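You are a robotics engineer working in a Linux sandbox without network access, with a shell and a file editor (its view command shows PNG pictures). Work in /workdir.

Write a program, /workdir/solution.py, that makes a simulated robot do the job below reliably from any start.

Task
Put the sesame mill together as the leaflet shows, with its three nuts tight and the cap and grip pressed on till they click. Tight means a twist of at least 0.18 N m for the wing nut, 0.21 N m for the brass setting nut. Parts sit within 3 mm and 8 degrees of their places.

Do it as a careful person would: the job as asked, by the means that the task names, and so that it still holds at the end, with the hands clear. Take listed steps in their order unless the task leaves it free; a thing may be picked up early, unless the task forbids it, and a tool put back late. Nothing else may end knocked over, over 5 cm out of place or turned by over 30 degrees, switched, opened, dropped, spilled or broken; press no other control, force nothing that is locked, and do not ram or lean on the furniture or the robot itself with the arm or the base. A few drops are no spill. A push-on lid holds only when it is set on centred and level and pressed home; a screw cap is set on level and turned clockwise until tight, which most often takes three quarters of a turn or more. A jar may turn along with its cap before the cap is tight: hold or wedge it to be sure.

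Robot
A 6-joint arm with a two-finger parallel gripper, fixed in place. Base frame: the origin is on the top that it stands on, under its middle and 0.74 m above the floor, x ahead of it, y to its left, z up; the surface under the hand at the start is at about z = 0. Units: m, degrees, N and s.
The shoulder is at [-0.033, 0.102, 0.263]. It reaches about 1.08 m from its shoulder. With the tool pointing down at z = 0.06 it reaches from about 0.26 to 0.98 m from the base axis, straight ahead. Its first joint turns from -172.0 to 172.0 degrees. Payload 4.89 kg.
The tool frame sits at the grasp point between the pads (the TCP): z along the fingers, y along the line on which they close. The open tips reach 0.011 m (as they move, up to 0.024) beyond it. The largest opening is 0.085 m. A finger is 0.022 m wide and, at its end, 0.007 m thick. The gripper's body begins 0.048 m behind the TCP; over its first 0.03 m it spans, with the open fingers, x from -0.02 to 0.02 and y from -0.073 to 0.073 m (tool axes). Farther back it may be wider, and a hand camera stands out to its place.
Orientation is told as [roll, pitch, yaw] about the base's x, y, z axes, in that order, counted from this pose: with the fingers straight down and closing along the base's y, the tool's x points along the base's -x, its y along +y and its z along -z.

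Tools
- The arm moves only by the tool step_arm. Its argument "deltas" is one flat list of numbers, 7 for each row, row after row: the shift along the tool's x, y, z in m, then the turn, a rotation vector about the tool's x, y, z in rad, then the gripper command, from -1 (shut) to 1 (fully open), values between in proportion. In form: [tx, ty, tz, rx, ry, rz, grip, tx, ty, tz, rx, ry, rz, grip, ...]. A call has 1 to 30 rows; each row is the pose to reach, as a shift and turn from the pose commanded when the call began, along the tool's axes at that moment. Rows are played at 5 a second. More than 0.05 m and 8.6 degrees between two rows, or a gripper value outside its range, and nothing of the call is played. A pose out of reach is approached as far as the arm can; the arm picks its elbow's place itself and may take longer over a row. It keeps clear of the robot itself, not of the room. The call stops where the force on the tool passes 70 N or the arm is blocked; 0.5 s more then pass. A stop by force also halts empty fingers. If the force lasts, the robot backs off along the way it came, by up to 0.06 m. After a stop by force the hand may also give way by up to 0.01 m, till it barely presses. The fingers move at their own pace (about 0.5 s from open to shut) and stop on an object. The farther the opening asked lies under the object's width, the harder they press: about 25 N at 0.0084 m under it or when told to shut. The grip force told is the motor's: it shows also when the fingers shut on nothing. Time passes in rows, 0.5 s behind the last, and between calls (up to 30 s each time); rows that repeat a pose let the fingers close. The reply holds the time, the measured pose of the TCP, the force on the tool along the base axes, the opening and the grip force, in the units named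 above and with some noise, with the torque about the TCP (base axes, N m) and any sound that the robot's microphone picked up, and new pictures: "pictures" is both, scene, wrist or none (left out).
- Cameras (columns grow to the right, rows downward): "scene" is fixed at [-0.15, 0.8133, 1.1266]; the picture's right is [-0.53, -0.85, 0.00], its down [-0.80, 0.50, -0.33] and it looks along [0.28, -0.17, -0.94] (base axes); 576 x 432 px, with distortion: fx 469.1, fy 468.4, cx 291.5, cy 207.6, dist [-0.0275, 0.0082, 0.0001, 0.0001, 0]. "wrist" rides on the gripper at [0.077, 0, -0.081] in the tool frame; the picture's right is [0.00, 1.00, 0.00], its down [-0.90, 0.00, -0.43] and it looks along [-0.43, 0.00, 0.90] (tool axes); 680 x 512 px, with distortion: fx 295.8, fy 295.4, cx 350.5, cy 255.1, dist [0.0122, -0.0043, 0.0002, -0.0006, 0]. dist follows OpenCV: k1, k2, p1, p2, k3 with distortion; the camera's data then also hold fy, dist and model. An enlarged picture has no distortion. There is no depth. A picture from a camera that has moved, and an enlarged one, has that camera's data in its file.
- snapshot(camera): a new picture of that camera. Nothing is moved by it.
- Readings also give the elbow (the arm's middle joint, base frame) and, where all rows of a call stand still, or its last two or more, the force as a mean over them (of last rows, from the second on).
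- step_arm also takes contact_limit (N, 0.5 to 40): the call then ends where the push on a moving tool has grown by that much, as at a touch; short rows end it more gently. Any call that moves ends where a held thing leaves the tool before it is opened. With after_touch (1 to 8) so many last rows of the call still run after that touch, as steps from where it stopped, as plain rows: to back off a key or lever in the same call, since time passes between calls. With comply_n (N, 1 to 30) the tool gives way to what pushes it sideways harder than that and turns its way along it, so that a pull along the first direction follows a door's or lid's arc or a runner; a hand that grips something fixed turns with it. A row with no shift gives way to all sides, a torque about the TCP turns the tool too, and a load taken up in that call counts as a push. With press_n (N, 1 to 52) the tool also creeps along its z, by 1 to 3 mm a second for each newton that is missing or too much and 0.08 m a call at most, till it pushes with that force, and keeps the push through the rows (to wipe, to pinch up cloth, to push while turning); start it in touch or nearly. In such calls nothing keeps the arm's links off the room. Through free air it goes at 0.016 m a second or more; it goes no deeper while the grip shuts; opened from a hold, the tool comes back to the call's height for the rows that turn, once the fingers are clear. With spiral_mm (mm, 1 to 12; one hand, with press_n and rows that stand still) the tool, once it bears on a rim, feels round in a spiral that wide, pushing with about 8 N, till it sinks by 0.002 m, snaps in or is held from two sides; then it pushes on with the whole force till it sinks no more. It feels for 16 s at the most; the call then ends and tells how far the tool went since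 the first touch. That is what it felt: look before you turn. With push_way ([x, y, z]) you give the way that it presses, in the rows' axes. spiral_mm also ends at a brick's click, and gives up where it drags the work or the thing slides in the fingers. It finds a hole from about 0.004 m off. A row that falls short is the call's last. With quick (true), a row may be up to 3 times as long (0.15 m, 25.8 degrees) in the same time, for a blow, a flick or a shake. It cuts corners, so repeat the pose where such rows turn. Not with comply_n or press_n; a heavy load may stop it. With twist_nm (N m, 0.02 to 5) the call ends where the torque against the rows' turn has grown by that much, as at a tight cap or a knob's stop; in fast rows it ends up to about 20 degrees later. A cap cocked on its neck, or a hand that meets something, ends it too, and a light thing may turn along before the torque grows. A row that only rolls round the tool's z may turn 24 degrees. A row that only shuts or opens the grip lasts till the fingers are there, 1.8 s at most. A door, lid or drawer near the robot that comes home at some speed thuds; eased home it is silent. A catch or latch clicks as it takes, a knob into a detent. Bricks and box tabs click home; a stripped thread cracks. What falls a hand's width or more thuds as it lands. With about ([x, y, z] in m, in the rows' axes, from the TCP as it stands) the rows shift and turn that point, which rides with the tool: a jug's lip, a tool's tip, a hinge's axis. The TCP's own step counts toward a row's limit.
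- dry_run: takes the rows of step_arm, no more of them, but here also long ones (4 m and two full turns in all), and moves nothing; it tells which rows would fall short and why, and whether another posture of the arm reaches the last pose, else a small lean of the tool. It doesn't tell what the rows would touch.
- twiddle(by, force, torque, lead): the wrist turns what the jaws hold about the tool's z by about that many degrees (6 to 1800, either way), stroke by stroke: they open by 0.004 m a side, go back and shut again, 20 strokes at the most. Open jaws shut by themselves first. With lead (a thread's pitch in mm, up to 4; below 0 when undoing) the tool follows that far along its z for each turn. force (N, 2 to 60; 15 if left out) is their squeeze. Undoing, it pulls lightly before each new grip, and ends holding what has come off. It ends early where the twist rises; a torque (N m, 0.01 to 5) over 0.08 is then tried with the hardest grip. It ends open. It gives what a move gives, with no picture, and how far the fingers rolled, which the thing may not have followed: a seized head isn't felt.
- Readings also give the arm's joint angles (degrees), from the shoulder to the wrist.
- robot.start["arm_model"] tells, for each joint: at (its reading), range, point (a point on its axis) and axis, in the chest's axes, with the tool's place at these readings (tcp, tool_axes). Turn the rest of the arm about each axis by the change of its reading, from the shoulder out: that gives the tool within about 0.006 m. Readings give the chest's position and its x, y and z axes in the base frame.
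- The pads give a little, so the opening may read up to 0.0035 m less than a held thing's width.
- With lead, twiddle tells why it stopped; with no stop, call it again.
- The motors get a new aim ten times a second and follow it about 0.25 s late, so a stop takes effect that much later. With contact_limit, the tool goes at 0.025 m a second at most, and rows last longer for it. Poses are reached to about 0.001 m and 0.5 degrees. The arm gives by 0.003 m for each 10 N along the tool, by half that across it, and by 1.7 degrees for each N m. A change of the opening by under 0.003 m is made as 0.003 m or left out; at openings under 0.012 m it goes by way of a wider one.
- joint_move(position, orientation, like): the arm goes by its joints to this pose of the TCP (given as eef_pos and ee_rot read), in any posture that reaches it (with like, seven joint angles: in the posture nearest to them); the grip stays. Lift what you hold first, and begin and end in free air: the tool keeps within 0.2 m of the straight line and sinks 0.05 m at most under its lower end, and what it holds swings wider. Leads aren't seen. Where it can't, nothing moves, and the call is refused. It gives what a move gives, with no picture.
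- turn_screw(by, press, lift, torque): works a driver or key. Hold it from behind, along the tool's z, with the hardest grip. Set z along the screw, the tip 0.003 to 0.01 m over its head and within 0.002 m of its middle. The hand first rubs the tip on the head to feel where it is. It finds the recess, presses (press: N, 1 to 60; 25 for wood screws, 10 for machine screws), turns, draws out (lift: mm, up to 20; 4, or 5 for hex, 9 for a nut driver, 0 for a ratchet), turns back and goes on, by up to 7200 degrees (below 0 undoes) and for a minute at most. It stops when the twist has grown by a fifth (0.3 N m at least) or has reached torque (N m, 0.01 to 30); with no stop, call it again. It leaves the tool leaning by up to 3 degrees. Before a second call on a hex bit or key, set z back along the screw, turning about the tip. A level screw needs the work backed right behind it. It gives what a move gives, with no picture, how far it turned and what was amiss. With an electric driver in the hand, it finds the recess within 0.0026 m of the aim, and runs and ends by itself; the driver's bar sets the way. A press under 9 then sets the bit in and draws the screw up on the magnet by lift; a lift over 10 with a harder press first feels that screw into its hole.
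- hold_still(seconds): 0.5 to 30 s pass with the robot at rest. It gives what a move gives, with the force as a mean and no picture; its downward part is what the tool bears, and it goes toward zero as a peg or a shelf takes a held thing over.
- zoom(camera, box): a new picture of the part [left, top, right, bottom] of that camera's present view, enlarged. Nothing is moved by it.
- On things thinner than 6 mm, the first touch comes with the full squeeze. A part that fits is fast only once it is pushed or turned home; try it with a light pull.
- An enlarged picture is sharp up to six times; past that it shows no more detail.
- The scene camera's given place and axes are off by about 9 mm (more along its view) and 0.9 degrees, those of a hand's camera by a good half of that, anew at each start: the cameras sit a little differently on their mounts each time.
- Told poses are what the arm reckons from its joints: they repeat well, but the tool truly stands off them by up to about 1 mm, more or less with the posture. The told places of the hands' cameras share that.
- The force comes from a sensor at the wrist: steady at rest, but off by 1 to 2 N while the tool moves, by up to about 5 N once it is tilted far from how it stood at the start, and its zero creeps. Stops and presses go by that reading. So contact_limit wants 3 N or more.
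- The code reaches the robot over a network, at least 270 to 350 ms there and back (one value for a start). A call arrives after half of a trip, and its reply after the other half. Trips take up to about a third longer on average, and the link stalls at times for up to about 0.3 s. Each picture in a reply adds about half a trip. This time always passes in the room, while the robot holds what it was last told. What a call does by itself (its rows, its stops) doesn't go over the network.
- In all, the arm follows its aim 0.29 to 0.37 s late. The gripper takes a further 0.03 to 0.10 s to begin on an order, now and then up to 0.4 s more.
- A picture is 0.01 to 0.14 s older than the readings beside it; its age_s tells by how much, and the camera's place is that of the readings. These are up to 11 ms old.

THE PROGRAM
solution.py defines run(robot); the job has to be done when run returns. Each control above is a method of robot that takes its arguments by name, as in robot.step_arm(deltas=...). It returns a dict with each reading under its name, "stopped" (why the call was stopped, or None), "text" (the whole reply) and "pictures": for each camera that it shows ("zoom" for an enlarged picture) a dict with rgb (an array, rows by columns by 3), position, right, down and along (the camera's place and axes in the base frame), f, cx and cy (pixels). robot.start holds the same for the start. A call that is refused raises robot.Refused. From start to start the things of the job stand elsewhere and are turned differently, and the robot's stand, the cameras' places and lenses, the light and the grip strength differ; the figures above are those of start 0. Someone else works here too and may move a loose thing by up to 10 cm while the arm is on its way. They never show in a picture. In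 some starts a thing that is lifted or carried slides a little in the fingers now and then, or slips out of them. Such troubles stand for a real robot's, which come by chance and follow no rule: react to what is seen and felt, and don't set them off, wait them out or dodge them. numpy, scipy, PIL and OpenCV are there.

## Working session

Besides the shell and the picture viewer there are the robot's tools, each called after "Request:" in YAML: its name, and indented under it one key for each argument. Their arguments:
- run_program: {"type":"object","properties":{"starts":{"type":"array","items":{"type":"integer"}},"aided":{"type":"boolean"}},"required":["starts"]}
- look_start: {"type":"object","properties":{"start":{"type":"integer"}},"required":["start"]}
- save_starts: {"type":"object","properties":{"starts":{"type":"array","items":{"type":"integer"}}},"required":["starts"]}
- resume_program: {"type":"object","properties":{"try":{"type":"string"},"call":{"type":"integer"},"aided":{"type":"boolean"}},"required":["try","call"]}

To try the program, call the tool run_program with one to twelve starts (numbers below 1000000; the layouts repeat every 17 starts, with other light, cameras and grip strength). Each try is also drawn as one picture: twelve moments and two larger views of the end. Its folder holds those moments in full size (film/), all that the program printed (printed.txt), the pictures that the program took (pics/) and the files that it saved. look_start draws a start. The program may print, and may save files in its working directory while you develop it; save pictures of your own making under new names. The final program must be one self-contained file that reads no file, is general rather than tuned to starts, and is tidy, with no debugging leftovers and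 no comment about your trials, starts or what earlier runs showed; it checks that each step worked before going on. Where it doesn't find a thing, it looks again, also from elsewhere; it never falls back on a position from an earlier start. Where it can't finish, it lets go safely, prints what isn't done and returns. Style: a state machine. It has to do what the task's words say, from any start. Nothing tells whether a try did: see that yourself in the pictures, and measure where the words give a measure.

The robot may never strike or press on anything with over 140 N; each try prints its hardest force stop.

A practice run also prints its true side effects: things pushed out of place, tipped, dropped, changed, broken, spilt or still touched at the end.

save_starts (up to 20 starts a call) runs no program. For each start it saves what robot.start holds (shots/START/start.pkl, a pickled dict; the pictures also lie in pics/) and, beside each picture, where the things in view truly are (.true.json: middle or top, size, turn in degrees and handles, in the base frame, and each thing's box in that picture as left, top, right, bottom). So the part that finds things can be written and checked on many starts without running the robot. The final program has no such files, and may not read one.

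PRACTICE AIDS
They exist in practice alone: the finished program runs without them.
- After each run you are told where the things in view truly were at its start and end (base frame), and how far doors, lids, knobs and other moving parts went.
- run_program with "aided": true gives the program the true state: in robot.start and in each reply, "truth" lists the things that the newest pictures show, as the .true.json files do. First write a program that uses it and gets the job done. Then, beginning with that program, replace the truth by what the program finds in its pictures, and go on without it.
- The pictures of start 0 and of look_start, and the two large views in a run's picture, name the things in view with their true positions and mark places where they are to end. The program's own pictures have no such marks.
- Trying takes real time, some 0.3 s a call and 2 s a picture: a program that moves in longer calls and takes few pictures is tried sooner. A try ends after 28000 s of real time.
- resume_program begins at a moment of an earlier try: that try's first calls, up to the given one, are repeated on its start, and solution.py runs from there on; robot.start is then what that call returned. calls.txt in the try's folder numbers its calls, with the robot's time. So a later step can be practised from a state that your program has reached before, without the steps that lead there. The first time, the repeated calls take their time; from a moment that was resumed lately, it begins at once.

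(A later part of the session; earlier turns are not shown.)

Request:
run_program:
  starts: [132,133,134,135,136,137,138,139,140,141,142,146]
  aided: false

```text
start 132: the program ran to its end; ended at 757 s after 287 calls; force stops 0; side effects: none; picture: runs/043_start132/film.png
truly, at the start (base frame, m): meal drawer middle [0.235, 0.476, 0.017], turned -108.0 degrees; short brass bush middle [0.109, 0.667, 0.007], turned -95.0 degrees; lower grinding disc middle [0.052, 0.873, 0.006], turned -123.0 degrees; mill runner middle [0.174, 0.825, 0.033], turned -73.0 degrees; mill housing middle [0.196, 0.965, 0.022], turned -91.0 degrees; white spacer middle [0.13, 0.254, 0.006], turned -80.0 degrees; steel hopper middle [0.302, 0.796, 0.016], turned -75.0 degrees; mill crank middle [0.33, 0.352, 0.012], turned -55.0 degrees; blue collar middle [0.205, 0.332, 0.004], turned -95.0 degrees; wing nut middle [0.253, 0.391, 0.01], turned -108.0 degrees; wing nut middle [0.253, 0.323, 0.01], turned -82.0 degrees; crank grip middle [0.111, 0.446, 0.018], turned -68.0 degrees; brass setting nut middle [0.135, 0.504, 0.007], turned -86.0 degrees; axle cap middle [0.115, 0.321, 0.008], turned -61.0 degrees
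truly, at the end (base frame, m): meal drawer middle [0.238, 0.6, 0.025], turned -90.0 degrees; lower grinding disc middle [0.25, 0.6, 0.06], turned -90.0 degrees; mill runner middle [0.25, 0.6, 0.1], turned -87.0 degrees; mill housing middle [0.25, 0.599, 0.076], turned 90.0 degrees; white spacer middle [0.13, 0.254, 0.006], turned -80.0 degrees; white spacer middle [0.313, 0.488, 0.008], turned -71.0 degrees; steel hopper middle [0.302, 0.796, 0.016], turned -75.0 degrees; mill crank middle [0.33, 0.352, 0.012], turned -55.0 degrees; blue collar middle [0.205, 0.332, 0.004], turned -95.0 degrees; wing nut middle [0.253, 0.391, 0.01], turned -108.0 degrees; wing nut middle [0.253, 0.323, 0.01], turned -82.0 degrees; crank grip middle [0.111, 0.446, 0.018], turned -68.0 degrees; brass setting nut middle [0.135, 0.504, 0.007], turned -86.0 degrees; axle cap middle [0.115, 0.321, 0.008], turned -61.0 degrees; mill leaflet middle [0.517, 0.669, 0.133], turned -88.0 degrees; thumb nut middle [0.223, 0.126, 0.009], turned -180.0 degrees
first spacer: the arm was stopped on its way: stopped in row 15: the held thing left the tool; the commanded pose is now the measured one
first spacer: the fingers have no room round it
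first spacer: the fingers have no room round it
first spacer: the fingers have no room round it
first spacer: the fingers have no room round it
first spacer: the fingers have no room round it
first spacer: the fingers have no room round it
first spacer: the fingers have no room round it
first spacer: the fingers have no room round it
first spacer: the fingers have no room round it
Not done: first spacer, second spacer, first wing nut, second wing nut, hopper, crank, blue collar, brass setting nut, axle cap, crank grip

start 133: the program ran to its end; ended at 1469 s after 555 calls; force stops 0; side effects: none; picture: runs/043_start133/film.png
truly, at the start (base frame, m): meal drawer middle [0.253, 0.438, 0.017], turned -99.0 degrees; short brass bush middle [0.159, 0.674, 0.007], turned -83.0 degrees; lower grinding disc middle [0.151, 0.863, 0.006], turned -91.0 degrees; mill runner middle [0.045, 0.725, 0.033], turned -92.0 degrees; mill housing middle [0.259, 0.96, 0.022], turned -81.0 degrees; white spacer middle [0.226, 0.275, 0.006], turned -98.0 degrees; white spacer middle [0.322, 0.211, 0.006], turned -121.0 degrees; steel hopper middle [0.239, 0.746, 0.016], turned -74.0 degrees; mill crank middle [0.296, 0.338, 0.012], turned -90.0 degrees; blue collar middle [0.149, 0.382, 0.004], turned -106.0 degrees; wing nut middle [0.105, 0.364, 0.01], turned -107.0 degrees; wing nut middle [0.178, 0.32, 0.01], turned -89.0 degrees; crank grip middle [0.104, 0.461, 0.018], turned -128.0 degrees; brass setting nut middle [0.1, 0.532, 0.007], turned -82.0 degrees; axle cap middle [0.016, 0.395, 0.008], turned -126.0 degrees
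truly, at the end (base frame, m): meal drawer middle [0.238, 0.599, 0.025], turned -90.0 degrees; mill runner middle [0.25, 0.6, 0.1], turned -88.0 degrees; mill housing middle [0.25, 0.6, 0.076], turned 91.0 degrees; white spacer middle [0.25, 0.663, 0.068], turned -69.0 degrees; white spacer middle [0.25, 0.535, 0.068], turned -46.0 degrees; steel hopper middle [0.25, 0.6, 0.102], turned -89.0 degrees; mill crank middle [0.251, 0.566, 0.134], turned -89.0 degrees; blue collar middle [0.25, 0.6, 0.138], turned -145.0 degrees; wing nut middle [0.25, 0.536, 0.083], turned -136.0 degrees; wing nut middle [0.25, 0.664, 0.083], turned -130.0 degrees; crank grip middle [0.251, 0.528, 0.152], turned -142.0 degrees; brass setting nut middle [0.25, 0.6, 0.149], turned -85.0 degrees; axle cap middle [0.25, 0.6, 0.168], turned -141.0 degrees; mill leaflet middle [0.489, 0.638, 0.133], turned -103.0 degrees
The mill is together.

start 134: the program ran to its end; ended at 1596 s after 600 calls; force stops 0; side effects: none; picture: runs/043_start134/film.png
truly, at the start (base frame, m): meal drawer middle [0.241, 0.491, 0.017], turned -90.0 degrees; short brass bush middle [0.07, 0.613, 0.007], turned -60.0 degrees; lower grinding disc middle [0.11, 0.81, 0.006], turned -83.0 degrees; mill runner middle [0.092, 0.681, 0.033], turned -84.0 degrees; mill housing middle [0.307, 0.925, 0.022], turned -105.0 degrees; white spacer middle [0.08, 0.344, 0.006], turned -101.0 degrees; white spacer middle [0.37, 0.238, 0.006], turned -105.0 degrees; steel hopper middle [0.302, 0.747, 0.016], turned -69.0 degrees; mill crank middle [0.256, 0.32, 0.012], turned -79.0 degrees; blue collar middle [0.166, 0.366, 0.004], turned -100.0 degrees; wing nut middle [0.33, 0.462, 0.01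], turned -101.0 degrees; wing nut middle [0.34, 0.314, 0.01], turned -85.0 degrees; crank grip middle [0.043, 0.515, 0.018], turned -62.0 degrees; brass setting nut middle [0.142, 0.509, 0.007], turned -100.0 degrees; axle cap middle [0.122, 0.384, 0.008], turned -122.0 degrees
truly, at the end (base frame, m): meal drawer middle [0.239, 0.6, 0.025], turned -90.0 degrees; mill runner middle [0.25, 0.6, 0.1], turned -89.0 degrees; mill housing middle [0.25, 0.6, 0.076], turned 90.0 degrees; white spacer middle [0.25, 0.664, 0.068], turned 109.0 degrees; white spacer middle [0.25, 0.536, 0.068], turned -32.0 degrees; steel hopper middle [0.251, 0.6, 0.102], turned -69.0 degrees; mill crank middle [0.25, 0.565, 0.134], turned -91.0 degrees; blue collar middle [0.251, 0.6, 0.138], turned -144.0 degrees; wing nut middle [0.25, 0.536, 0.083], turned -137.0 degrees; wing nut middle [0.25, 0.664, 0.083], turned -138.0 degrees; crank grip middle [0.249, 0.528, 0.152], turned -76.0 degrees; brass setting nut middle [0.25, 0.6, 0.149], turned -134.0 degrees; axle cap middle [0.25, 0.6, 0.168], turned -123.0 degrees; mill leaflet middle [0.484, 0.669, 0.133], turned -93.0 degrees
lower disc: it is no longer where it was
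blue collar: it has moved in the fingers
The mill is together.

start 135: the program ran to its end; ended at 1686 s after 669 calls; force stops 0; side effects: none; picture: runs/043_start135/film.png
truly, at the start (base frame, m): meal drawer middle [0.366, 0.499, 0.017], turned -103.0 degrees; short brass bush middle [0.188, 0.687, 0.007], turned -68.0 degrees; lower grinding disc middle [0.07, 0.864, 0.006], turned -55.0 degrees; mill runner middle [0.042, 0.724, 0.033], turned -121.0 degrees; mill housing middle [0.318, 0.945, 0.022], turned -64.0 degrees; white spacer middle [0.204, 0.24, 0.006], turned -71.0 degrees; white spacer middle [0.262, 0.282, 0.006], turned -96.0 degrees; steel hopper middle [0.283, 0.75, 0.016], turned -104.0 degrees; mill crank middle [0.278, 0.357, 0.012], turned -71.0 degrees; blue collar middle [0.04, 0.345, 0.004], turned -91.0 degrees; wing nut middle [0.243, 0.476, 0.01], turned -101.0 degrees; wing nut middle [0.102, 0.283, 0.01], turned -110.0 degrees; crank grip middle [0.183, 0.521, 0.018], turned -128.0 degrees; brass setting nut middle [0.072, 0.58, 0.007], turned -62.0 degrees; axle cap middle [0.162, 0.292, 0.008], turned -70.0 degrees
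truly, at the end (base frame, m): meal drawer middle [0.238, 0.599, 0.025], turned -90.0 degrees; mill runner middle [0.25, 0.6, 0.1], turned -88.0 degrees; mill housing middle [0.25, 0.6, 0.076], turned 90.0 degrees; white spacer middle [0.25, 0.664, 0.068], turned -57.0 degrees; white spacer middle [0.25, 0.536, 0.068], turned -36.0 degrees; steel hopper middle [0.251, 0.6, 0.102], turned -105.0 degrees; mill crank middle [0.251, 0.566, 0.134], turned -89.0 degrees; blue collar middle [0.25, 0.6, 0.138], turned -90.0 degrees; wing nut middle [0.25, 0.664, 0.083], turned -146.0 degrees; wing nut middle [0.25, 0.536, 0.083], turned 101.0 degrees; crank grip middle [0.252, 0.529, 0.152], turned -82.0 degrees; brass setting nut middle [0.25, 0.6, 0.149], turned -48.0 degrees; axle cap middle [0.25, 0.6, 0.168], turned -54.0 degrees
lower disc: it has left the fingers
The mill is together.

start 136: the program ran to its end; ended at 1541 s after 588 calls; force stops 0; side effects: none; picture: runs/043_start136/film.png
truly, at the start (base frame, m): meal drawer middle [0.305, 0.436, 0.017], turned -73.0 degrees; short brass bush middle [0.075, 0.712, 0.007], turned -86.0 degrees; lower grinding disc middle [0.083, 0.899, 0.006], turned -66.0 degrees; mill runner middle [0.085, 0.807, 0.033], turned -94.0 degrees; mill housing middle [0.401, 0.924, 0.022], turned -124.0 degrees; white spacer middle [0.167, 0.294, 0.006], turned -98.0 degrees; white spacer middle [0.258, 0.212, 0.006], turned -68.0 degrees; steel hopper middle [0.23, 0.732, 0.016], turned -82.0 degrees; mill crank middle [0.362, 0.322, 0.012], turned -82.0 degrees; blue collar middle [0.102, 0.384, 0.004], turned -114.0 degrees; wing nut middle [0.089, 0.445, 0.01], turned -86.0 degrees; wing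 nut middle [0.297, 0.28, 0.01], turned -89.0 degrees; crank grip middle [0.011, 0.449, 0.018], turned -109.0 degrees; brass setting nut middle [0.137, 0.476, 0.007], turned -53.0 degrees; axle cap middle [0.214, 0.323, 0.008], turned -98.0 degrees; mill leaflet middle [0.556, 0.572, 0.133], turned -93.0 degrees
truly, at the end (base frame, m): meal drawer middle [0.239, 0.6, 0.025], turned -90.0 degrees; mill runner middle [0.25, 0.6, 0.1], turned -148.0 degrees; mill housing middle [0.251, 0.6, 0.076], turned 90.0 degrees; white spacer middle [0.251, 0.536, 0.068], turned -53.0 degrees; white spacer middle [0.251, 0.664, 0.068], turned -38.0 degrees; steel hopper middle [0.25, 0.6, 0.102], turned -96.0 degrees; mill crank middle [0.251, 0.566, 0.134], turned -89.0 degrees; blue collar middle [0.25, 0.6, 0.138], turned -115.0 degrees; wing nut middle [0.25, 0.664, 0.083], turned -136.0 degrees; wing nut middle [0.25, 0.536, 0.083], turned -140.0 degrees; crank grip middle [0.252, 0.528, 0.152], turned -124.0 degrees; brass setting nut middle [0.25, 0.6, 0.149], turned -20.0 degrees; axle cap middle [0.25, 0.6, 0.168], turned -82.0 degrees
The mill is together.

start 137: the program ran to its end; ended at 1577 s after 575 calls; force stops 0; side effects: none; picture: runs/043_start137/film.png
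truly, at the start (base frame, m): meal drawer middle [0.164, 0.486, 0.017], turned -81.0 degrees; short brass bush middle [0.156, 0.704, 0.007], turned -51.0 degrees; lower grinding disc middle [0.074, 0.898, 0.006], turned -54.0 degrees; mill runner middle [0.072, 0.813, 0.033], turned -96.0 degrees; mill housing middle [0.294, 0.941, 0.022], turned -118.0 degrees; white spacer middle [0.097, 0.294, 0.006], turned -129.0 degrees; white spacer middle [0.409, 0.313, 0.006], turned -76.0 degrees; steel hopper middle [0.255, 0.773, 0.016], turned -76.0 degrees; mill crank middle [0.316, 0.311, 0.012], turned -99.0 degrees; blue collar middle [0.218, 0.35, 0.004], turned -63.0 degrees; wing nut middle [0.299, 0.412, 0.01], turned -93.0 degrees; wing nut middle [0.254, 0.405, 0.01], turned -103.0 degrees; crank grip middle [0.096, 0.387, 0.018], turned -112.0 degrees; brass setting nut middle [0.053, 0.574, 0.007], turned -104.0 degrees; axle cap middle [0.078, 0.34, 0.008], turned -117.0 degrees
truly, at the end (base frame, m): meal drawer middle [0.239, 0.6, 0.025], turned -90.0 degrees; mill runner middle [0.25, 0.6, 0.1], turned -149.0 degrees; mill housing middle [0.25, 0.6, 0.076], turned -90.0 degrees; white spacer middle [0.251, 0.664, 0.068], turned 68.0 degrees; white spacer middle [0.251, 0.536, 0.068], turned -16.0 degrees; steel hopper middle [0.25, 0.6, 0.102], turned -76.0 degrees; mill crank middle [0.251, 0.565, 0.134], turned -90.0 degrees; blue collar middle [0.25, 0.6, 0.138], turned -35.0 degrees; wing nut middle [0.25, 0.536, 0.083], turned -137.0 degrees; wing nut middle [0.25, 0.664, 0.083], turned -136.0 degrees; crank grip middle [0.251, 0.528, 0.152], turned -110.0 degrees; brass setting nut middle [0.25, 0.6, 0.149], turned -110.0 degrees; axle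 cap middle [0.25, 0.6, 0.168], turned -117.0 degrees; mill leaflet middle [0.496, 0.687, 0.133], turned -91.0 degrees
housing: the arm was stopped on its way: stopped in row 6: the held thing left the tool; the commanded pose is now the measured one
The mill is together.

start 138: the program ran to its end; ended at 1694 s after 639 calls; force stops 0; side effects: none; picture: runs/043_start138/film.png
truly, at the start (base frame, m): meal drawer middle [0.218, 0.453, 0.017], turned -87.0 degrees; short brass bush middle [0.142, 0.675, 0.007], turned -103.0 degrees; lower grinding disc middle [0.085, 0.933, 0.006], turned -67.0 degrees; mill runner middle [0.152, 0.808, 0.033], turned -60.0 degrees; mill housing middle [0.289, 0.926, 0.022], turned -71.0 degrees; white spacer middle [0.194, 0.196, 0.006], turned -107.0 degrees; white spacer middle [0.325, 0.238, 0.006], turned -88.0 degrees; steel hopper middle [0.277, 0.756, 0.016], turned -90.0 degrees; mill crank middle [0.297, 0.331, 0.012], turned -74.0 degrees; blue collar middle [0.072, 0.358, 0.004], turned -103.0 degrees; wing nut middle [0.191, 0.369, 0.01], turned -111.0 degrees; wing nut middle [0.096, 0.408, 0.01], turned -69.0 degrees; crank grip middle [0.145, 0.375, 0.018], turned -77.0 degrees; brass setting nut middle [0.088, 0.484, 0.007], turned -102.0 degrees; axle cap middle [0.229, 0.33, 0.008], turned -99.0 degrees; mill leaflet middle [0.451, 0.613, 0.133], turned -93.0 degrees
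truly, at the end (base frame, m): meal drawer middle [0.239, 0.6, 0.025], turned -90.0 degrees; mill runner middle [0.25, 0.6, 0.1], turned -27.0 degrees; mill housing middle [0.25, 0.601, 0.076], turned -90.0 degrees; white spacer middle [0.251, 0.664, 0.068], turned -77.0 degrees; white spacer middle [0.25, 0.536, 0.068], turned -13.0 degrees; steel hopper middle [0.251, 0.601, 0.102], turned -91.0 degrees; mill crank middle [0.252, 0.566, 0.134], turned -87.0 degrees; blue collar middle [0.25, 0.6, 0.138], turned -98.0 degrees; wing nut middle [0.25, 0.664, 0.083], turned -133.0 degrees; wing nut middle [0.25, 0.536, 0.083], turned -142.0 degrees; crank grip middle [0.253, 0.528, 0.152], turned -75.0 degrees; brass setting nut middle [0.25, 0.6, 0.149], turned -136.0 degrees; axle cap middle [0.25, 0.6, 0.168], turned -84.0 degrees; mill leaflet middle [0.451, 0.613, 0.133], turned -93.0 degrees
The mill is together.

start 139: the program ran to its end; ended at 1591 s after 590 calls; force stops 0; side effects: none; picture: runs/043_start139/film.png
truly, at the start (base frame, m): meal drawer middle [0.188, 0.466, 0.017], turned -106.0 degrees; short brass bush middle [0.112, 0.704, 0.007], turned -117.0 degrees; lower grinding disc middle [0.033, 0.795, 0.006], turned -130.0 degrees; mill runner middle [0.169, 0.829, 0.033], turned -82.0 degrees; mill housing middle [0.387, 0.895, 0.022], turned -94.0 degrees; white spacer middle [0.211, 0.236, 0.006], turned -81.0 degrees; white spacer middle [0.27, 0.218, 0.006], turned -78.0 degrees; steel hopper middle [0.276, 0.721, 0.016], turned -79.0 degrees; mill crank middle [0.382, 0.384, 0.012], turned -58.0 degrees; blue collar middle [0.215, 0.317, 0.004], turned -66.0 degrees; wing nut middle [0.328, 0.474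, 0.01], turned -120.0 degrees; wing nut middle [0.307, 0.401, 0.01], turned -122.0 degrees; crank grip middle [0.05, 0.52, 0.018], turned -96.0 degrees; brass setting nut middle [0.1, 0.572, 0.007], turned -98.0 degrees; axle cap middle [0.264, 0.359, 0.008], turned -121.0 degrees; mill leaflet middle [0.545, 0.542, 0.133], turned -87.0 degrees
truly, at the end (base frame, m): meal drawer middle [0.238, 0.6, 0.025], turned -90.0 degrees; mill runner middle [0.25, 0.6, 0.1], turned -87.0 degrees; mill housing middle [0.25, 0.601, 0.076], turned 90.0 degrees; white spacer middle [0.251, 0.536, 0.068], turned -155.0 degrees; white spacer middle [0.25, 0.664, 0.068], turned 175.0 degrees; steel hopper middle [0.25, 0.601, 0.102], turned -81.0 degrees; mill crank middle [0.252, 0.566, 0.134], turned -88.0 degrees; blue collar middle [0.25, 0.6, 0.138], turned -18.0 degrees; wing nut middle [0.25, 0.536, 0.083], turned -138.0 degrees; wing nut middle [0.25, 0.664, 0.083], turned -141.0 degrees; crank grip middle [0.253, 0.528, 0.152], turned -105.0 degrees; brass setting nut middle [0.25, 0.6, 0.149], turned -55.0 degrees; axle cap middle [0.25, 0.6, 0.168], turned -106.0 degrees
The mill is together.

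start 140: the program ran to its end; ended at 1593 s after 604 calls; force stops 0; side effects: none; picture: runs/043_start140/film.png
truly, at the start (base frame, m): meal drawer middle [0.322, 0.489, 0.017], turned -108.0 degrees; short brass bush middle [0.066, 0.678, 0.007], turned -90.0 degrees; lower grinding disc middle [0.1, 0.906, 0.006], turned -75.0 degrees; mill runner middle [0.138, 0.795, 0.033], turned -73.0 degrees; mill housing middle [0.219, 0.954, 0.022], turned -71.0 degrees; white spacer middle [0.079, 0.22, 0.006], turned -56.0 degrees; white spacer middle [0.394, 0.284, 0.006], turned -96.0 degrees; steel hopper middle [0.277, 0.722, 0.016], turned -87.0 degrees; mill crank middle [0.386, 0.371, 0.012], turned -93.0 degrees; blue collar middle [0.272, 0.319, 0.004], turned -128.0 degrees; wing nut middle [0.331, 0.397, 0.01], turned -118.0 degrees; wing nut middle [0.317, 0.335, 0.01], turned -89.0 degrees; crank grip middle [0.212, 0.425, 0.018], turned -98.0 degrees; brass setting nut middle [0.07, 0.58, 0.007], turned -77.0 degrees; axle cap middle [0.256, 0.384, 0.008], turned -77.0 degrees; mill leaflet middle [0.539, 0.638, 0.133], turned -95.0 degrees
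truly, at the end (base frame, m): meal drawer middle [0.238, 0.599, 0.025], turned -90.0 degrees; mill runner middle [0.25, 0.6, 0.1], turned -89.0 degrees; mill housing middle [0.251, 0.6, 0.076], turned 90.0 degrees; white spacer middle [0.251, 0.664, 0.068], turned -56.0 degrees; white spacer middle [0.25, 0.536, 0.068], turned -21.0 degrees; steel hopper middle [0.251, 0.599, 0.102], turned -88.0 degrees; mill crank middle [0.25, 0.566, 0.134], turned -90.0 degrees; blue collar middle [0.25, 0.6, 0.138], turned -131.0 degrees; wing nut middle [0.25, 0.664, 0.083], turned -135.0 degrees; wing nut middle [0.25, 0.536, 0.083], turned -142.0 degrees; crank grip middle [0.25, 0.528, 0.152], turned -98.0 degrees; brass setting nut middle [0.25, 0.6, 0.149], turned -83.0 degrees; axle cap middle [0.25, 0.6, 0.168], turned -17.0 degrees
lower disc: it is no longer where it was
The mill is together.

start 141: the program ran to its end; ended at 1488 s after 577 calls; force stops 0; side effects: none; picture: runs/043_start141/film.png
truly, at the start (base frame, m): meal drawer middle [0.344, 0.494, 0.017], turned -112.0 degrees; short brass bush middle [0.083, 0.743, 0.007], turned -121.0 degrees; lower grinding disc middle [0.155, 0.863, 0.006], turned -58.0 degrees; mill runner middle [0.07, 0.829, 0.033], turned -82.0 degrees; mill housing middle [0.28, 0.937, 0.022], turned -64.0 degrees; white spacer middle [0.216, 0.236, 0.006], turned -76.0 degrees; white spacer middle [0.411, 0.251, 0.006], turned -97.0 degrees; steel hopper middle [0.369, 0.681, 0.016], turned -75.0 degrees; mill crank middle [0.267, 0.355, 0.012], turned -92.0 degrees; blue collar middle [0.08, 0.355, 0.004], turned -61.0 degrees; wing nut middle [0.098, 0.425, 0.01], turned -79.0 degrees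; wing nut middle [0.323, 0.401, 0.01], turned -87.0 degrees; crank grip middle [0.188, 0.505, 0.018], turned -67.0 degrees; brass setting nut middle [0.12, 0.491, 0.007], turned -113.0 degrees; axle cap middle [0.177, 0.374, 0.008], turned -93.0 degrees; mill leaflet middle [0.55, 0.578, 0.133], turned -91.0 degrees
truly, at the end (base frame, m): meal drawer middle [0.239, 0.6, 0.025], turned -90.0 degrees; mill runner middle [0.25, 0.6, 0.1], turned -88.0 degrees; mill housing middle [0.25, 0.6, 0.076], turned 91.0 degrees; white spacer middle [0.25, 0.664, 0.068], turned -62.0 degrees; white spacer middle [0.25, 0.536, 0.068], turned -22.0 degrees; steel hopper middle [0.251, 0.6, 0.102], turned -46.0 degrees; mill crank middle [0.251, 0.566, 0.134], turned -89.0 degrees; blue collar middle [0.25, 0.6, 0.138], turned -62.0 degrees; wing nut middle [0.25, 0.536, 0.083], turned -138.0 degrees; wing nut middle [0.25, 0.664, 0.083], turned -137.0 degrees; crank grip middle [0.252, 0.528, 0.152], turned -67.0 degrees; brass setting nut middle [0.25, 0.6, 0.149], turned -87.0 degrees; axle cap middle [0.25, 0.6, 0.168], turned -94.0 degrees
The mill is together.

start 142: the program ran to its end; ended at 1462 s after 539 calls; force stops 0; side effects: none; picture: runs/043_start142/film.png
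truly, at the start (base frame, m): meal drawer middle [0.208, 0.484, 0.017], turned -77.0 degrees; short brass bush middle [0.253, 0.755, 0.007], turned -89.0 degrees; lower grinding disc middle [0.111, 0.894, 0.006], turned -81.0 degrees; mill runner middle [0.081, 0.77, 0.033], turned -68.0 degrees; mill housing middle [0.272, 0.919, 0.022], turned -100.0 degrees; white spacer middle [0.343, 0.261, 0.006], turned -60.0 degrees; white spacer middle [0.232, 0.325, 0.006], turned -67.0 degrees; steel hopper middle [0.368, 0.686, 0.016], turned -102.0 degrees; mill crank middle [0.386, 0.419, 0.012], turned -124.0 degrees; blue collar middle [0.061, 0.351, 0.004], turned -61.0 degrees; wing nut middle [0.3, 0.381, 0.01], turned -77.0 degrees; wing nut middle [0.104, 0.296, 0.01], turned -90.0 degrees; crank grip middle [0.112, 0.394, 0.018], turned -110.0 degrees; brass setting nut middle [0.104, 0.51, 0.007], turned -112.0 degrees; axle cap middle [0.21, 0.275, 0.008], turned -118.0 degrees
truly, at the end (base frame, m): meal drawer middle [0.239, 0.6, 0.025], turned -90.0 degrees; mill runner middle [0.25, 0.6, 0.1], turned -89.0 degrees; mill housing middle [0.25, 0.6, 0.076], turned -90.0 degrees; white spacer middle [0.25, 0.535, 0.068], turned 15.0 degrees; white spacer middle [0.25, 0.664, 0.068], turned 159.0 degrees; steel hopper middle [0.25, 0.6, 0.102], turned -73.0 degrees; mill crank middle [0.251, 0.566, 0.134], turned -90.0 degrees; blue collar middle [0.25, 0.6, 0.138], turned -32.0 degrees; wing nut middle [0.25, 0.664, 0.083], turned -139.0 degrees; wing nut middle [0.25, 0.536, 0.083], turned -144.0 degrees; crank grip middle [0.251, 0.528, 0.152], turned -107.0 degrees; brass setting nut middle [0.25, 0.6, 0.149], turned -121.0 degrees; axle cap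 middle [0.25, 0.6, 0.168], turned -88.0 degrees
The mill is together.

start 146: the program ran to its end; ended at 2138 s after 794 calls; force stops 0; side effects: none; picture: runs/043_start146/film.png
truly, at the start (base frame, m): meal drawer middle [0.26, 0.48, 0.017], turned -126.0 degrees; short brass bush middle [0.187, 0.674, 0.007], turned -58.0 degrees; lower grinding disc middle [0.153, 0.909, 0.006], turned -71.0 degrees; mill runner middle [0.057, 0.783, 0.033], turned -79.0 degrees; mill housing middle [0.359, 0.93, 0.022], turned -98.0 degrees; white spacer middle [0.147, 0.228, 0.006], turned -113.0 degrees; white spacer middle [0.362, 0.236, 0.006], turned -128.0 degrees; steel hopper middle [0.364, 0.649, 0.016], turned -59.0 degrees; mill crank middle [0.352, 0.311, 0.012], turned -91.0 degrees; blue collar middle [0.167, 0.386, 0.004], turned -55.0 degrees; wing nut middle [0.301, 0.344, 0.01], turned -116.0 degrees; wing nut middle [0.186, 0.307, 0.01], turned -83.0 degrees; crank grip middle [0.102, 0.355, 0.018], turned -85.0 degrees; brass setting nut middle [0.153, 0.511, 0.007], turned -69.0 degrees; axle cap middle [0.033, 0.422, 0.008], turned -82.0 degrees; forming tube middle [0.303, 0.052, 0.017], turned -90.0 degrees
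truly, at the end (base frame, m): meal drawer middle [0.238, 0.6, 0.025], turned -90.0 degrees; mill runner middle [0.25, 0.6, 0.1], turned -148.0 degrees; mill housing middle [0.25, 0.601, 0.076], turned 90.0 degrees; white spacer middle [0.25, 0.536, 0.068], turned 50.0 degrees; white spacer middle [0.25, 0.664, 0.068], turned 67.0 degrees; steel hopper middle [0.249, 0.6, 0.102], turned -44.0 degrees; mill crank middle [0.25, 0.565, 0.134], turned -89.0 degrees; blue collar middle [0.25, 0.6, 0.138], turned -56.0 degrees; wing nut middle [0.25, 0.536, 0.083], turned -155.0 degrees; wing nut middle [0.25, 0.664, 0.083], turned 43.0 degrees; crank grip middle [0.251, 0.528, 0.152], turned -85.0 degrees; brass setting nut middle [0.25, 0.6, 0.149], turned -44.0 degrees; axle cap middle [0.25, 0.6, 0.168], turned -97.0 degrees
drawer: it is no longer where it was
lower disc: the arm was stopped on its way: stopped in row 6: the held thing left the tool; the commanded pose is now the measured one
runner: it has moved in the fingers
runner: it does not go down
first spacer: the arm was stopped on its way: stopped in row 13: the held thing left the tool; the commanded pose is now the measured one
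second wing nut: the arm was stopped on its way: stopped in row 4: the held thing left the tool; the commanded pose is now the measured one
hopper: it does not go down
The mill is together.
```

View /workdir/runs/043_start132/film.png

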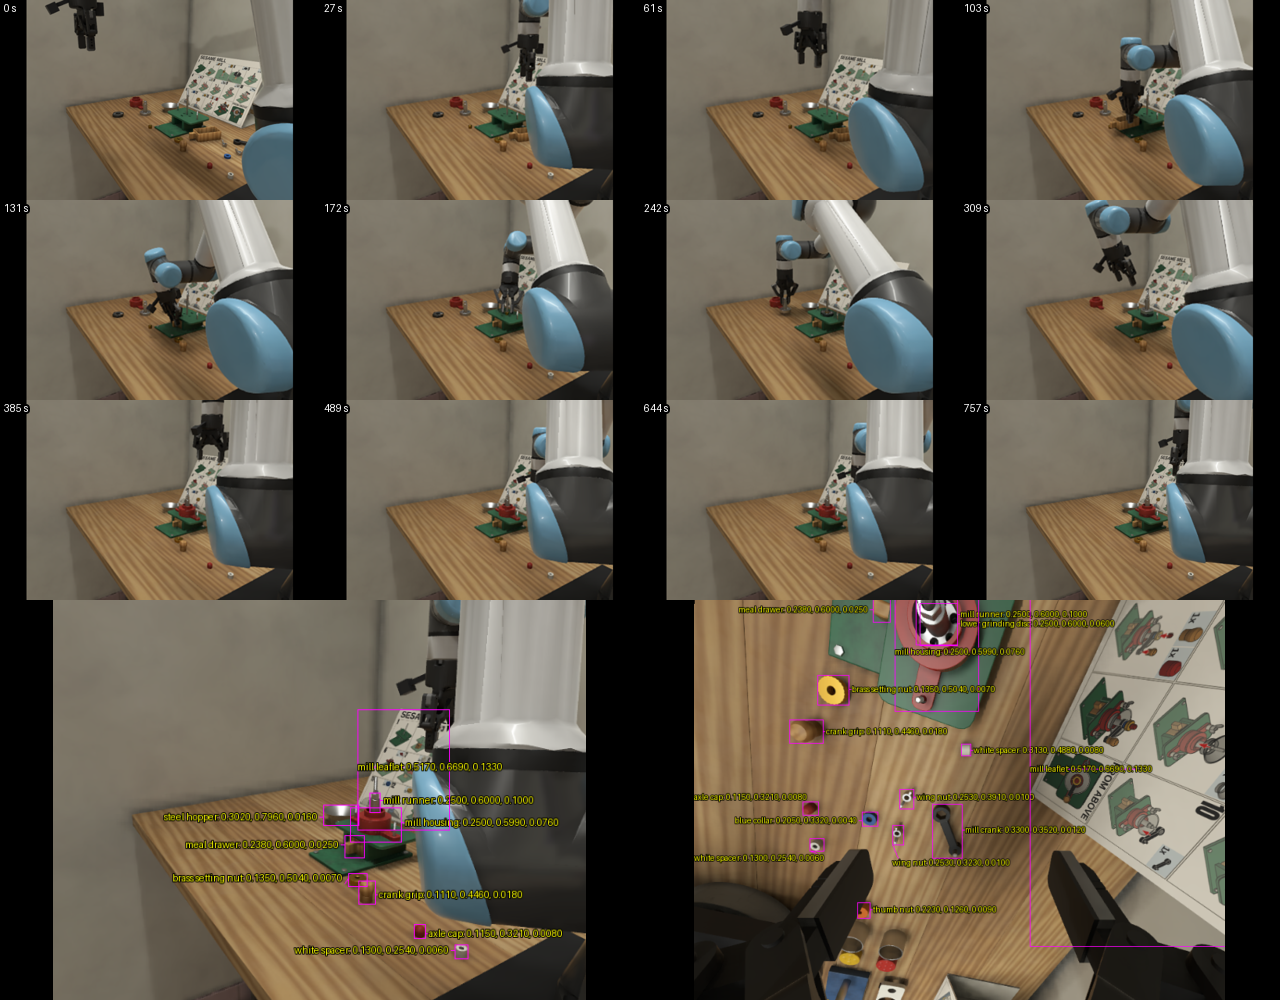

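```bash
cd /workdir/runs/043_start132 && ls . && ls pics | tail -70 | tr '\n' ' ' && sed -n 185,290p calls.txt | cut -c1-110
```

```text
calls.txt
film
film.png
pics
printed.txt
solution.py
228_zoom.json 228_zoom.png 230_zoom.json 230_zoom.png 232_zoom.json 232_zoom.png 235_zoom.json 235_zoom.png 237_zoom.json 237_zoom.png 243_zoom.json 243_zoom.png 245_zoom.json 245_zoom.png 248_zoom.json 248_zoom.png 250_zoom.json 250_zoom.png 252_zoom.json 252_zoom.png 258_zoom.json 258_zoom.png 260_zoom.json 260_zoom.png 263_zoom.json 263_zoom.png 265_zoom.json 265_zoom.png 267_zoom.json 267_zoom.png 274_zoom.json 274_zoom.png 276_zoom.json 276_zoom.png 278_zoom.json 278_zoom.png 280_zoom.json 280_zoom.png 282_zoom.json 282_zoom.png 289_zoom.json 289_zoom.png 291_zoom.json 291_zoom.png 293_zoom.json 293_zoom.png 295_zoom.json 295_zoom.png 297_zoom.json 297_zoom.png 304_zoom.json 304_zoom.png 306_zoom.json 306_zoom.png 308_zoom.json 308_zoom.png 310_zoom.json 310_zoom.png 312_zoom.json 312_zoom.png 319_zoom.json 319_zoom.png 321_zoom.json 321_zoom.png 323_zoom.json 323_zoom.png 325_zoom.json 325_zoom.png 327_zoom.json 327_zoom.png 185 483.0 s zoom
186 488.7 s hold_still
187 490.1 s step_arm
188 491.4 s step_arm
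189 493.6 s step_arm
190 497.8 s step_arm
191 498.1 s zoom
192 501.4 s step_arm
193 501.8 s zoom
194 511.1 s step_arm
195 511.4 s zoom
196 516.0 s step_arm
197 516.3 s zoom
198 520.9 s step_arm
199 521.2 s zoom
200 527.1 s hold_still
201 528.6 s step_arm
202 529.9 s step_arm
203 532.1 s step_arm
204 536.3 s step_arm
205 536.7 s zoom
206 540.0 s step_arm
207 540.3 s zoom
208 549.2 s step_arm
209 549.5 s zoom
210 553.9 s step_arm
211 554.2 s zoom
212 558.7 s step_arm
213 559.1 s zoom
214 565.1 s hold_still
215 566.4 s step_arm
216 567.8 s step_arm
217 570.0 s step_arm
218 574.1 s step_arm
219 574.5 s zoom
220 577.9 s step_arm
221 578.3 s zoom
222 587.3 s step_arm
223 587.7 s zoom
224 592.1 s step_arm
225 592.4 s zoom
226 597.0 s step_arm
227 597.3 s zoom
228 602.8 s hold_still
229 604.2 s step_arm
230 605.6 s step_arm
231 607.7 s step_arm
232 611.9 s step_arm
233 612.3 s zoom
234 615.6 s step_arm
235 616.0 s zoom
236 625.5 s step_arm
237 625.9 s zoom
238 630.2 s step_arm
239 630.5 s zoom
240 634.9 s step_arm
241 635.3 s zoom
242 641.5 s hold_still
243 642.8 s step_arm
244 644.2 s step_arm
245 646.5 s step_arm
246 650.7 s step_arm
247 651.0 s zoom
248 654.3 s step_arm
249 654.7 s zoom
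250 663.2 s step_arm
251 663.5 s zoom
252 668.1 s step_arm
253 668.4 s zoom
254 672.8 s step_arm
255 673.1 s zoom
256 679.1 s hold_still
257 680.5 s step_arm
258 681.9 s step_arm
259 684.0 s step_arm
260 688.2 s step_arm
261 688.6 s zoom
262 692.0 s step_arm
263 692.3 s zoom
264 701.5 s step_arm
265 701.8 s zoom
266 706.2 s step_arm
267 706.7 s zoom
268 711.3 s step_arm
269 711.6 s zoom
270 717.0 s hold_still
271 718.4 s step_arm
272 719.7 s step_arm
273 721.9 s step_arm
274 726.0 s step_arm
275 726.4 s zoom
276 729.7 s step_arm
277 730.0 s zoom
278 738.5 s step_arm
279 738.8 s zoom
280 743.2 s step_arm
281 743.5 s zoom
282 747.9 s step_arm
283 748.2 s zoom
284 752.4 s hold_still
285 753.8 s step_arm
286 755.1 s step_arm
287 757.3 s step_arm
```

```bash
cd /workdir && python3 - <<'E'
import cv2, numpy as np
ims=[cv2.resize(cv2.imread(f'runs/043_start132/pics/{n}_zoom.png'),(420,316)) for n in (319,321,323,325,327)]
ims.append(np.zeros_like(ims[0]))
cv2.imwrite('tmp/a.png',np.vstack([np.hstack(ims[:3]),np.hstack(ims[3:])]))
E
cat runs/043_start132/pics/323_zoom.json; cat devlib.py | head -80; cat t54.py; cat dev_base.py
```

```text
{"position": [0.3877, 0.4723, 0.1923], "right": [-0.1994, -0.9799, 0.001], "down": [-0.8855, 0.1807, 0.4281], "along": [-0.4196, 0.0845, -0.9037], "f": 1428.2, "cx": 368.6, "cy": 314.9, "age_s": 0.016}import pickle, numpy as np, cv2
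from core import *
import core
np.set_printoptions(suppress=True,precision=2,linewidth=160)
def mkview(d):
    v=View.__new__(View); v.rgb=d['rgb'] if d['rgb'].ndim==3 else cv2.imdecode(d['rgb'],1); v.gap=d['gap']; v.mount=d['mount']; v.focal=d['focal']; v.centre=d['centre']; v.tool=d['tool']
    v.size=np.array(v.rgb.shape[1::-1]); v.image=cv2.GaussianBlur(np.log(v.rgb.astype(np.float32)+20),(0,0),0.8); v._fields={}
    return v
def load(p):
    d=pickle.load(open(p,'rb')); d['views']=[mkview(x) for x in d['views']]; return d
def draw(view,items,solids=(),s=1):
    im=cv2.resize(view.rgb[...,::-1],None,fx=s,fy=s,interpolation=cv2.INTER_CUBIC).copy()
    for sh,po in items:
        p,n=view.edges(sh,po,solids)
        for q in view.project(carry(po,p)):
            cv2.circle(im,(int(round((q[0]+.5)*s-.5)),int(round((q[1]+.5)*s-.5))),1,(255,0,255),-1)
    return im
KIND={'meal drawer':'drawer','short brass bush':'bush','lower grinding disc':'disc','mill runner':'runner','mill housing':'housing','white spacer':'spacer','wing nut':'wing nut','steel hopper':'hopper','mill crank':'crank','blue collar':'collar','brass setting nut':'nut','axle cap':'cap','crank grip':'grip'}
def true_pose(t):
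    k=KIND[t['name']]; c=np.array(t['centre'])*1000; p=upright(c[0],c[1],0,t['yaw'])
    if k=='drawer': p=p@turn(z=90)@shift(x=12)
    if k=='crank': p=p@shift(x=-34.3)
    return k,p
def crop(view,c,r,items=(),solids=(),size=300):
    q=view.project(c); h=r*view.scale(c); s=size/(2*h)
    A=np.array([[s,0,size/2-s*q[0]],[0,s,size/2-s*q[1]]])
    im=cv2.warpAffine(view.rgb[...,::-1].copy(),A,(size,size),flags=cv2.INTER_CUBIC)
    for sh,po in items:
        p,n=view.edges(sh,po,solids)
        for u in view.project(carry(po,p)):
            u=A@(*u,1); cv2.circle(im,(int(round(u[0])),int(round(u[1]))),1,(255,0,255),-1)
    return im
class FA:
    aim=hand_at((250,400,300),0)
    def can_go(s,*a): return True
def job_at(run,n):
    d=pickle.load(open('/workdir/runs/%s/st/%d.pkl'%(run,n),'rb'))
    j=Job.__new__(Job); j.arm=FA(); j.bench=Bench(j.arm,leaflet_order()); vars(j.bench).update(d['bench']); j.hand=Hand(j.arm,j.bench)
    for p,v in zip(j.bench.parts,d['parts']): vars(p).update(v)
    j.part=j.bench.parts[d['part']]; return j
"""offline: map of holds for a part standing round the mill.  usage: t54.py kind [mill variant]"""
from devlib import *
import time,sys
from multiprocessing import Pool
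class Fake(Arm):
    def __init__(s): s.aim=hand_at((140,600,215),0,25,0); s.opening=85.; s.robot=s
    def dry_run(s,deltas): return {'text':''}
def setup(kind,variant):
    j=job_at('034_start112',93); j.arm=j.bench.arm=j.hand.arm=Fake(); b=j.bench
    mill=upright(250,600) if variant==0 else upright(601,248,0,-45)
    b.leaflet=mill@inverse(b.mill)@b.leaflet; b.mill=mill
    j.part=next(p for p in b.parts if p.kind==kind); k=b.parts.index(j.part)
    for i,p in enumerate(b.parts): p.pose=mill@p.seat if i<k else None
    return j
def overlap(p,h):
    """length of the ring's side that lies on the pad"""
    z=np.arange(0,p.height if p.kind!='cap' else 10,.1); z=z[z>(4 if p.kind=='nut' else -1)]; q=carry(inverse(h.tool),np.c_[0*z,0*z,z])
    return ((np.abs(q[:,0])<10)&(q[:,2]<tip_reach(h.width))).sum()*.1
def one(a):
    kind,variant,x,y=a; j=setup(kind,variant); p=j.part; t=time.time()
    p.pose=j.bench.mill@upright(x,y,0,(x*7+y*13)%360 if p.shape.period else 0)
    if MILL.distances(carry(inverse(j.bench.mill)@p.pose,p.shape.cloud)).min()<0: return '   .  ',0
    h=j.hand.plan_hold(p,j.drop_offs); tag='H'
    if h is None: h=j.hand.plan_shift(p); tag="e" if h and h.endwise else "s"
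    if h is None: return ' NONE ',time.time()-t
    T=p.pose@h.tool
    return '%s%02.0f/%02.0f'%(tag,overlap(p,h),np.degrees(np.arccos(-T[2,2]))),time.time()-t
if __name__=='__main__':
    kind=sys.argv[1]; variant=int(sys.argv[2]); r={'bush':8,'spacer':8,'cap':8,'nut':16,'collar':11,'grip':11,'wing nut':8,'disc':28,'runner':28,'hopper':28}[kind]
    xs=(-100,-75,-63,-55,-40,-15,10,40,62,75); ys=[s*(60.5+r+d) for s in (1,-1) for d in (0,5,12,22)]
    out=Pool(2).map(one,[(kind,variant,x,y) for y in ys for x in xs],1)
    print(kind,variant,'most time %.0f'%max(t for _,t in out)); print('      ',*['%6d'%x for x in xs])
    for i,y in enumerate(ys): print('%6.1f'%y,*[o for o,_ in out[i*len(xs):(i+1)*len(xs)]])

import pickle, time, os, json
np.set_printoptions(suppress=True,precision=2,linewidth=250)
KIND={'meal drawer':'drawer','short brass bush':'bush','lower grinding disc':'disc','mill runner':'runner','mill housing':'housing','white spacer':'spacer','wing nut':'wing nut','steel hopper':'hopper','mill crank':'crank','blue collar':'collar','brass setting nut':'nut','axle cap':'cap','crank grip':'grip'}
def true_pose(t):
    k=KIND[t['name']]; c=np.array(t['centre'])*1000; p=upright(c[0],c[1],0,t['yaw'])
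    if k=='drawer': p=p@turn(z=90)@shift(x=12)
    if k=='crank': p=p@shift(x=-34.3)
    return k,p
def vdump(v): return dict(rgb=cv2.imencode('.png',v.rgb)[1],gap=v.gap,mount=v.mount,focal=v.focal,centre=v.centre,tool=v.tool)
LOG=[]; RB=[None]; LF=open('log.txt','w')
def log(*a): print(RB[0].n if RB[0] else '',*a,file=LF,flush=True)
def overlay(view,shape,poses):
    im=view.rgb[...,::-1].copy()
    for po,col in zip(poses,((0,255,255),(255,0,255))):
        p,n=view.edges(shape,po)
        for q in view.project(carry(po,p)): cv2.circle(im,(int(round(q[0])),int(round(q[1]))),1,col,-1)
    return im
def tr(kind):
    return ['%s t%s y%s z%s'%(np.round(np.multiply(t['centre'],1000)).astype(int),t['tilt'],t['yaw'],t['foot_top_z']) for t in RB[0].last if KIND.get(t['name'])==kind]
def DEBUG(tag,part,view,before,after,numbers,share):
    log(' ',tag,part.name,np.round(numbers,2),round(share,2),*(['| est',np.round(part.middle(after),1),'true',*tr(part.kind)] if RB[0].last else []))
    name='d%03d_%s_%s'%(RB[0].n,tag,part.kind.replace(' ',''))
    cv2.imwrite(name+'.jpg',overlay(view,part.shape,(before,after)))
    pickle.dump(dict(view=vdump(view),kind=part.kind,before=before,after=after,tag=tag,truth=RB[0].last,share=share,numbers=numbers),open(name+'.pkl','wb'))
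def DEBUG_FOUND(part,found): log('  found',part.name,' '.join('%.2f/%.2f'%(m.merit,m.share)+str(np.round(part.middle(m.pose)))+'t%.0f'%tilt_of(m.pose) for m in found[:3]))
def extra(text): return [l[:200] for l in text.split('\n') if l.split(':')[0] not in ('time','eef_pos','ee_rot','contact_force','torque','finger_gap','gripper_force','joint angles','elbow','chest position','chest axes','mean force') and not l.startswith('joints allow')]
def DEBUG_NOTE(*a): log(' ',*[extra(x) if isinstance(x,str) and 'eef_pos' in x else x for x in a])
def DEBUG_STATE(job,state):
    log('STATE',state.__name__,job.part.name,'t=%.0f'%job.arm.reply['time'])
    rb=job.arm.robot; job.arm.robot=None; ref=job.troubles; job.troubles=None; rep=job.arm.reply; job.arm.reply={k:v for k,v in rep.items() if k!='pictures'}
    strip=lambda o,no=():{k:v for k,v in vars(o).items() if k not in no}
    d=dict(n=rb.n,state=state.__name__,arm=strip(job.arm),bench=strip(job.bench,('arm','parts')),hand=dict(held=job.hand.held,hold=job.hand.hold and tuple(job.hand.hold)),
           parts=[{k:getattr(p,k) for k in('pose','steps','mounted','fastened','done')} for p in job.bench.parts],part=job.bench.parts.index(job.part),job=strip(job,('arm','bench','hand','part','troubles')))
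    os.makedirs('st',exist_ok=True); pickle.dump(d,open('st/%d.pkl'%rb.n,'wb')); job.arm.robot=rb; job.troubles=ref; job.arm.reply=rep
class Rb:
    def __init__(s,robot,n=0): s.r=robot; s.n=n; s.last=[]; s.f=open('replies.txt','w'); RB[0]=s; s.Refused=robot.Refused
    def __getattr__(s,name):
        a=getattr(s.r,name)
        if not callable(a): return a
        def f(**k):
            s.n+=1; r=a(**k)
            s.f.write('%d %s %s\n   %s\n'%(s.n,name,{x:(y if x!='deltas' else len(y)//7) for x,y in k.items()},r['text'].replace('\n',' | ')[:1100])); s.f.flush()
            if r.get('pictures'): s.last=r.get('truth') or []
            for l in extra(r['text']):
                if name!='dry_run' and name!='zoom' and name!='snapshot' and not l.startswith(('stopped in row',)) or ('stopped' in l and 'as much as was asked' not in l and 'torque grew' not in l): log('    >',name,l)
            return r
        return f
_locate=Bench.locate
def keep(self,tag,views,**k): pickle.dump(dict(views=[vdump(v) for v in views],mill=self.mill,tint=self.table_tint,leaflet=self.leaflet,poses=[p.pose for p in self.parts],truth=RB[0].last,**k),open('%s%03d.pkl'%(tag,RB[0].n),'wb'))
def locate(self,views): keep(self,'plan',views); _locate(self,views)
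Bench.locate=locate
_near=Bench.matches_near
def near(self,part,views,middle,*a): keep(self,'near',views,name=part.name,middle=middle,args=a); return _near(self,part,views,middle,*a)
Bench.matches_near=near
_print=print
def restore(robot,run,n):
    d=pickle.load(open('/workdir/runs/%s/st/%d.pkl'%(run,n),'rb')); rb=Rb(robot,n)
    job=Job.__new__(Job); job.troubles=(Setback,robot.Refused,ValueError); job.arm=Arm.__new__(Arm); vars(job.arm).update(d['arm']); job.arm.robot=rb
    job.bench=Bench(job.arm,leaflet_order()); vars(job.bench).update(d['bench']); job.hand=Hand(job.arm,job.bench)
    job.hand.slack=0; job.hand.held=d['hand']['held']; job.hand.hold=d['hand']['hold'] and Hold(*d['hand']['hold'])
    for p,v in zip(job.bench.parts,d['parts']): vars(p).update(v)
    job.part=job.bench.parts[d['part']]; vars(job).update(d['job'])
    return job,getattr(job,d['state'])
def run(robot):
    Job(Rb(robot)).run()
```

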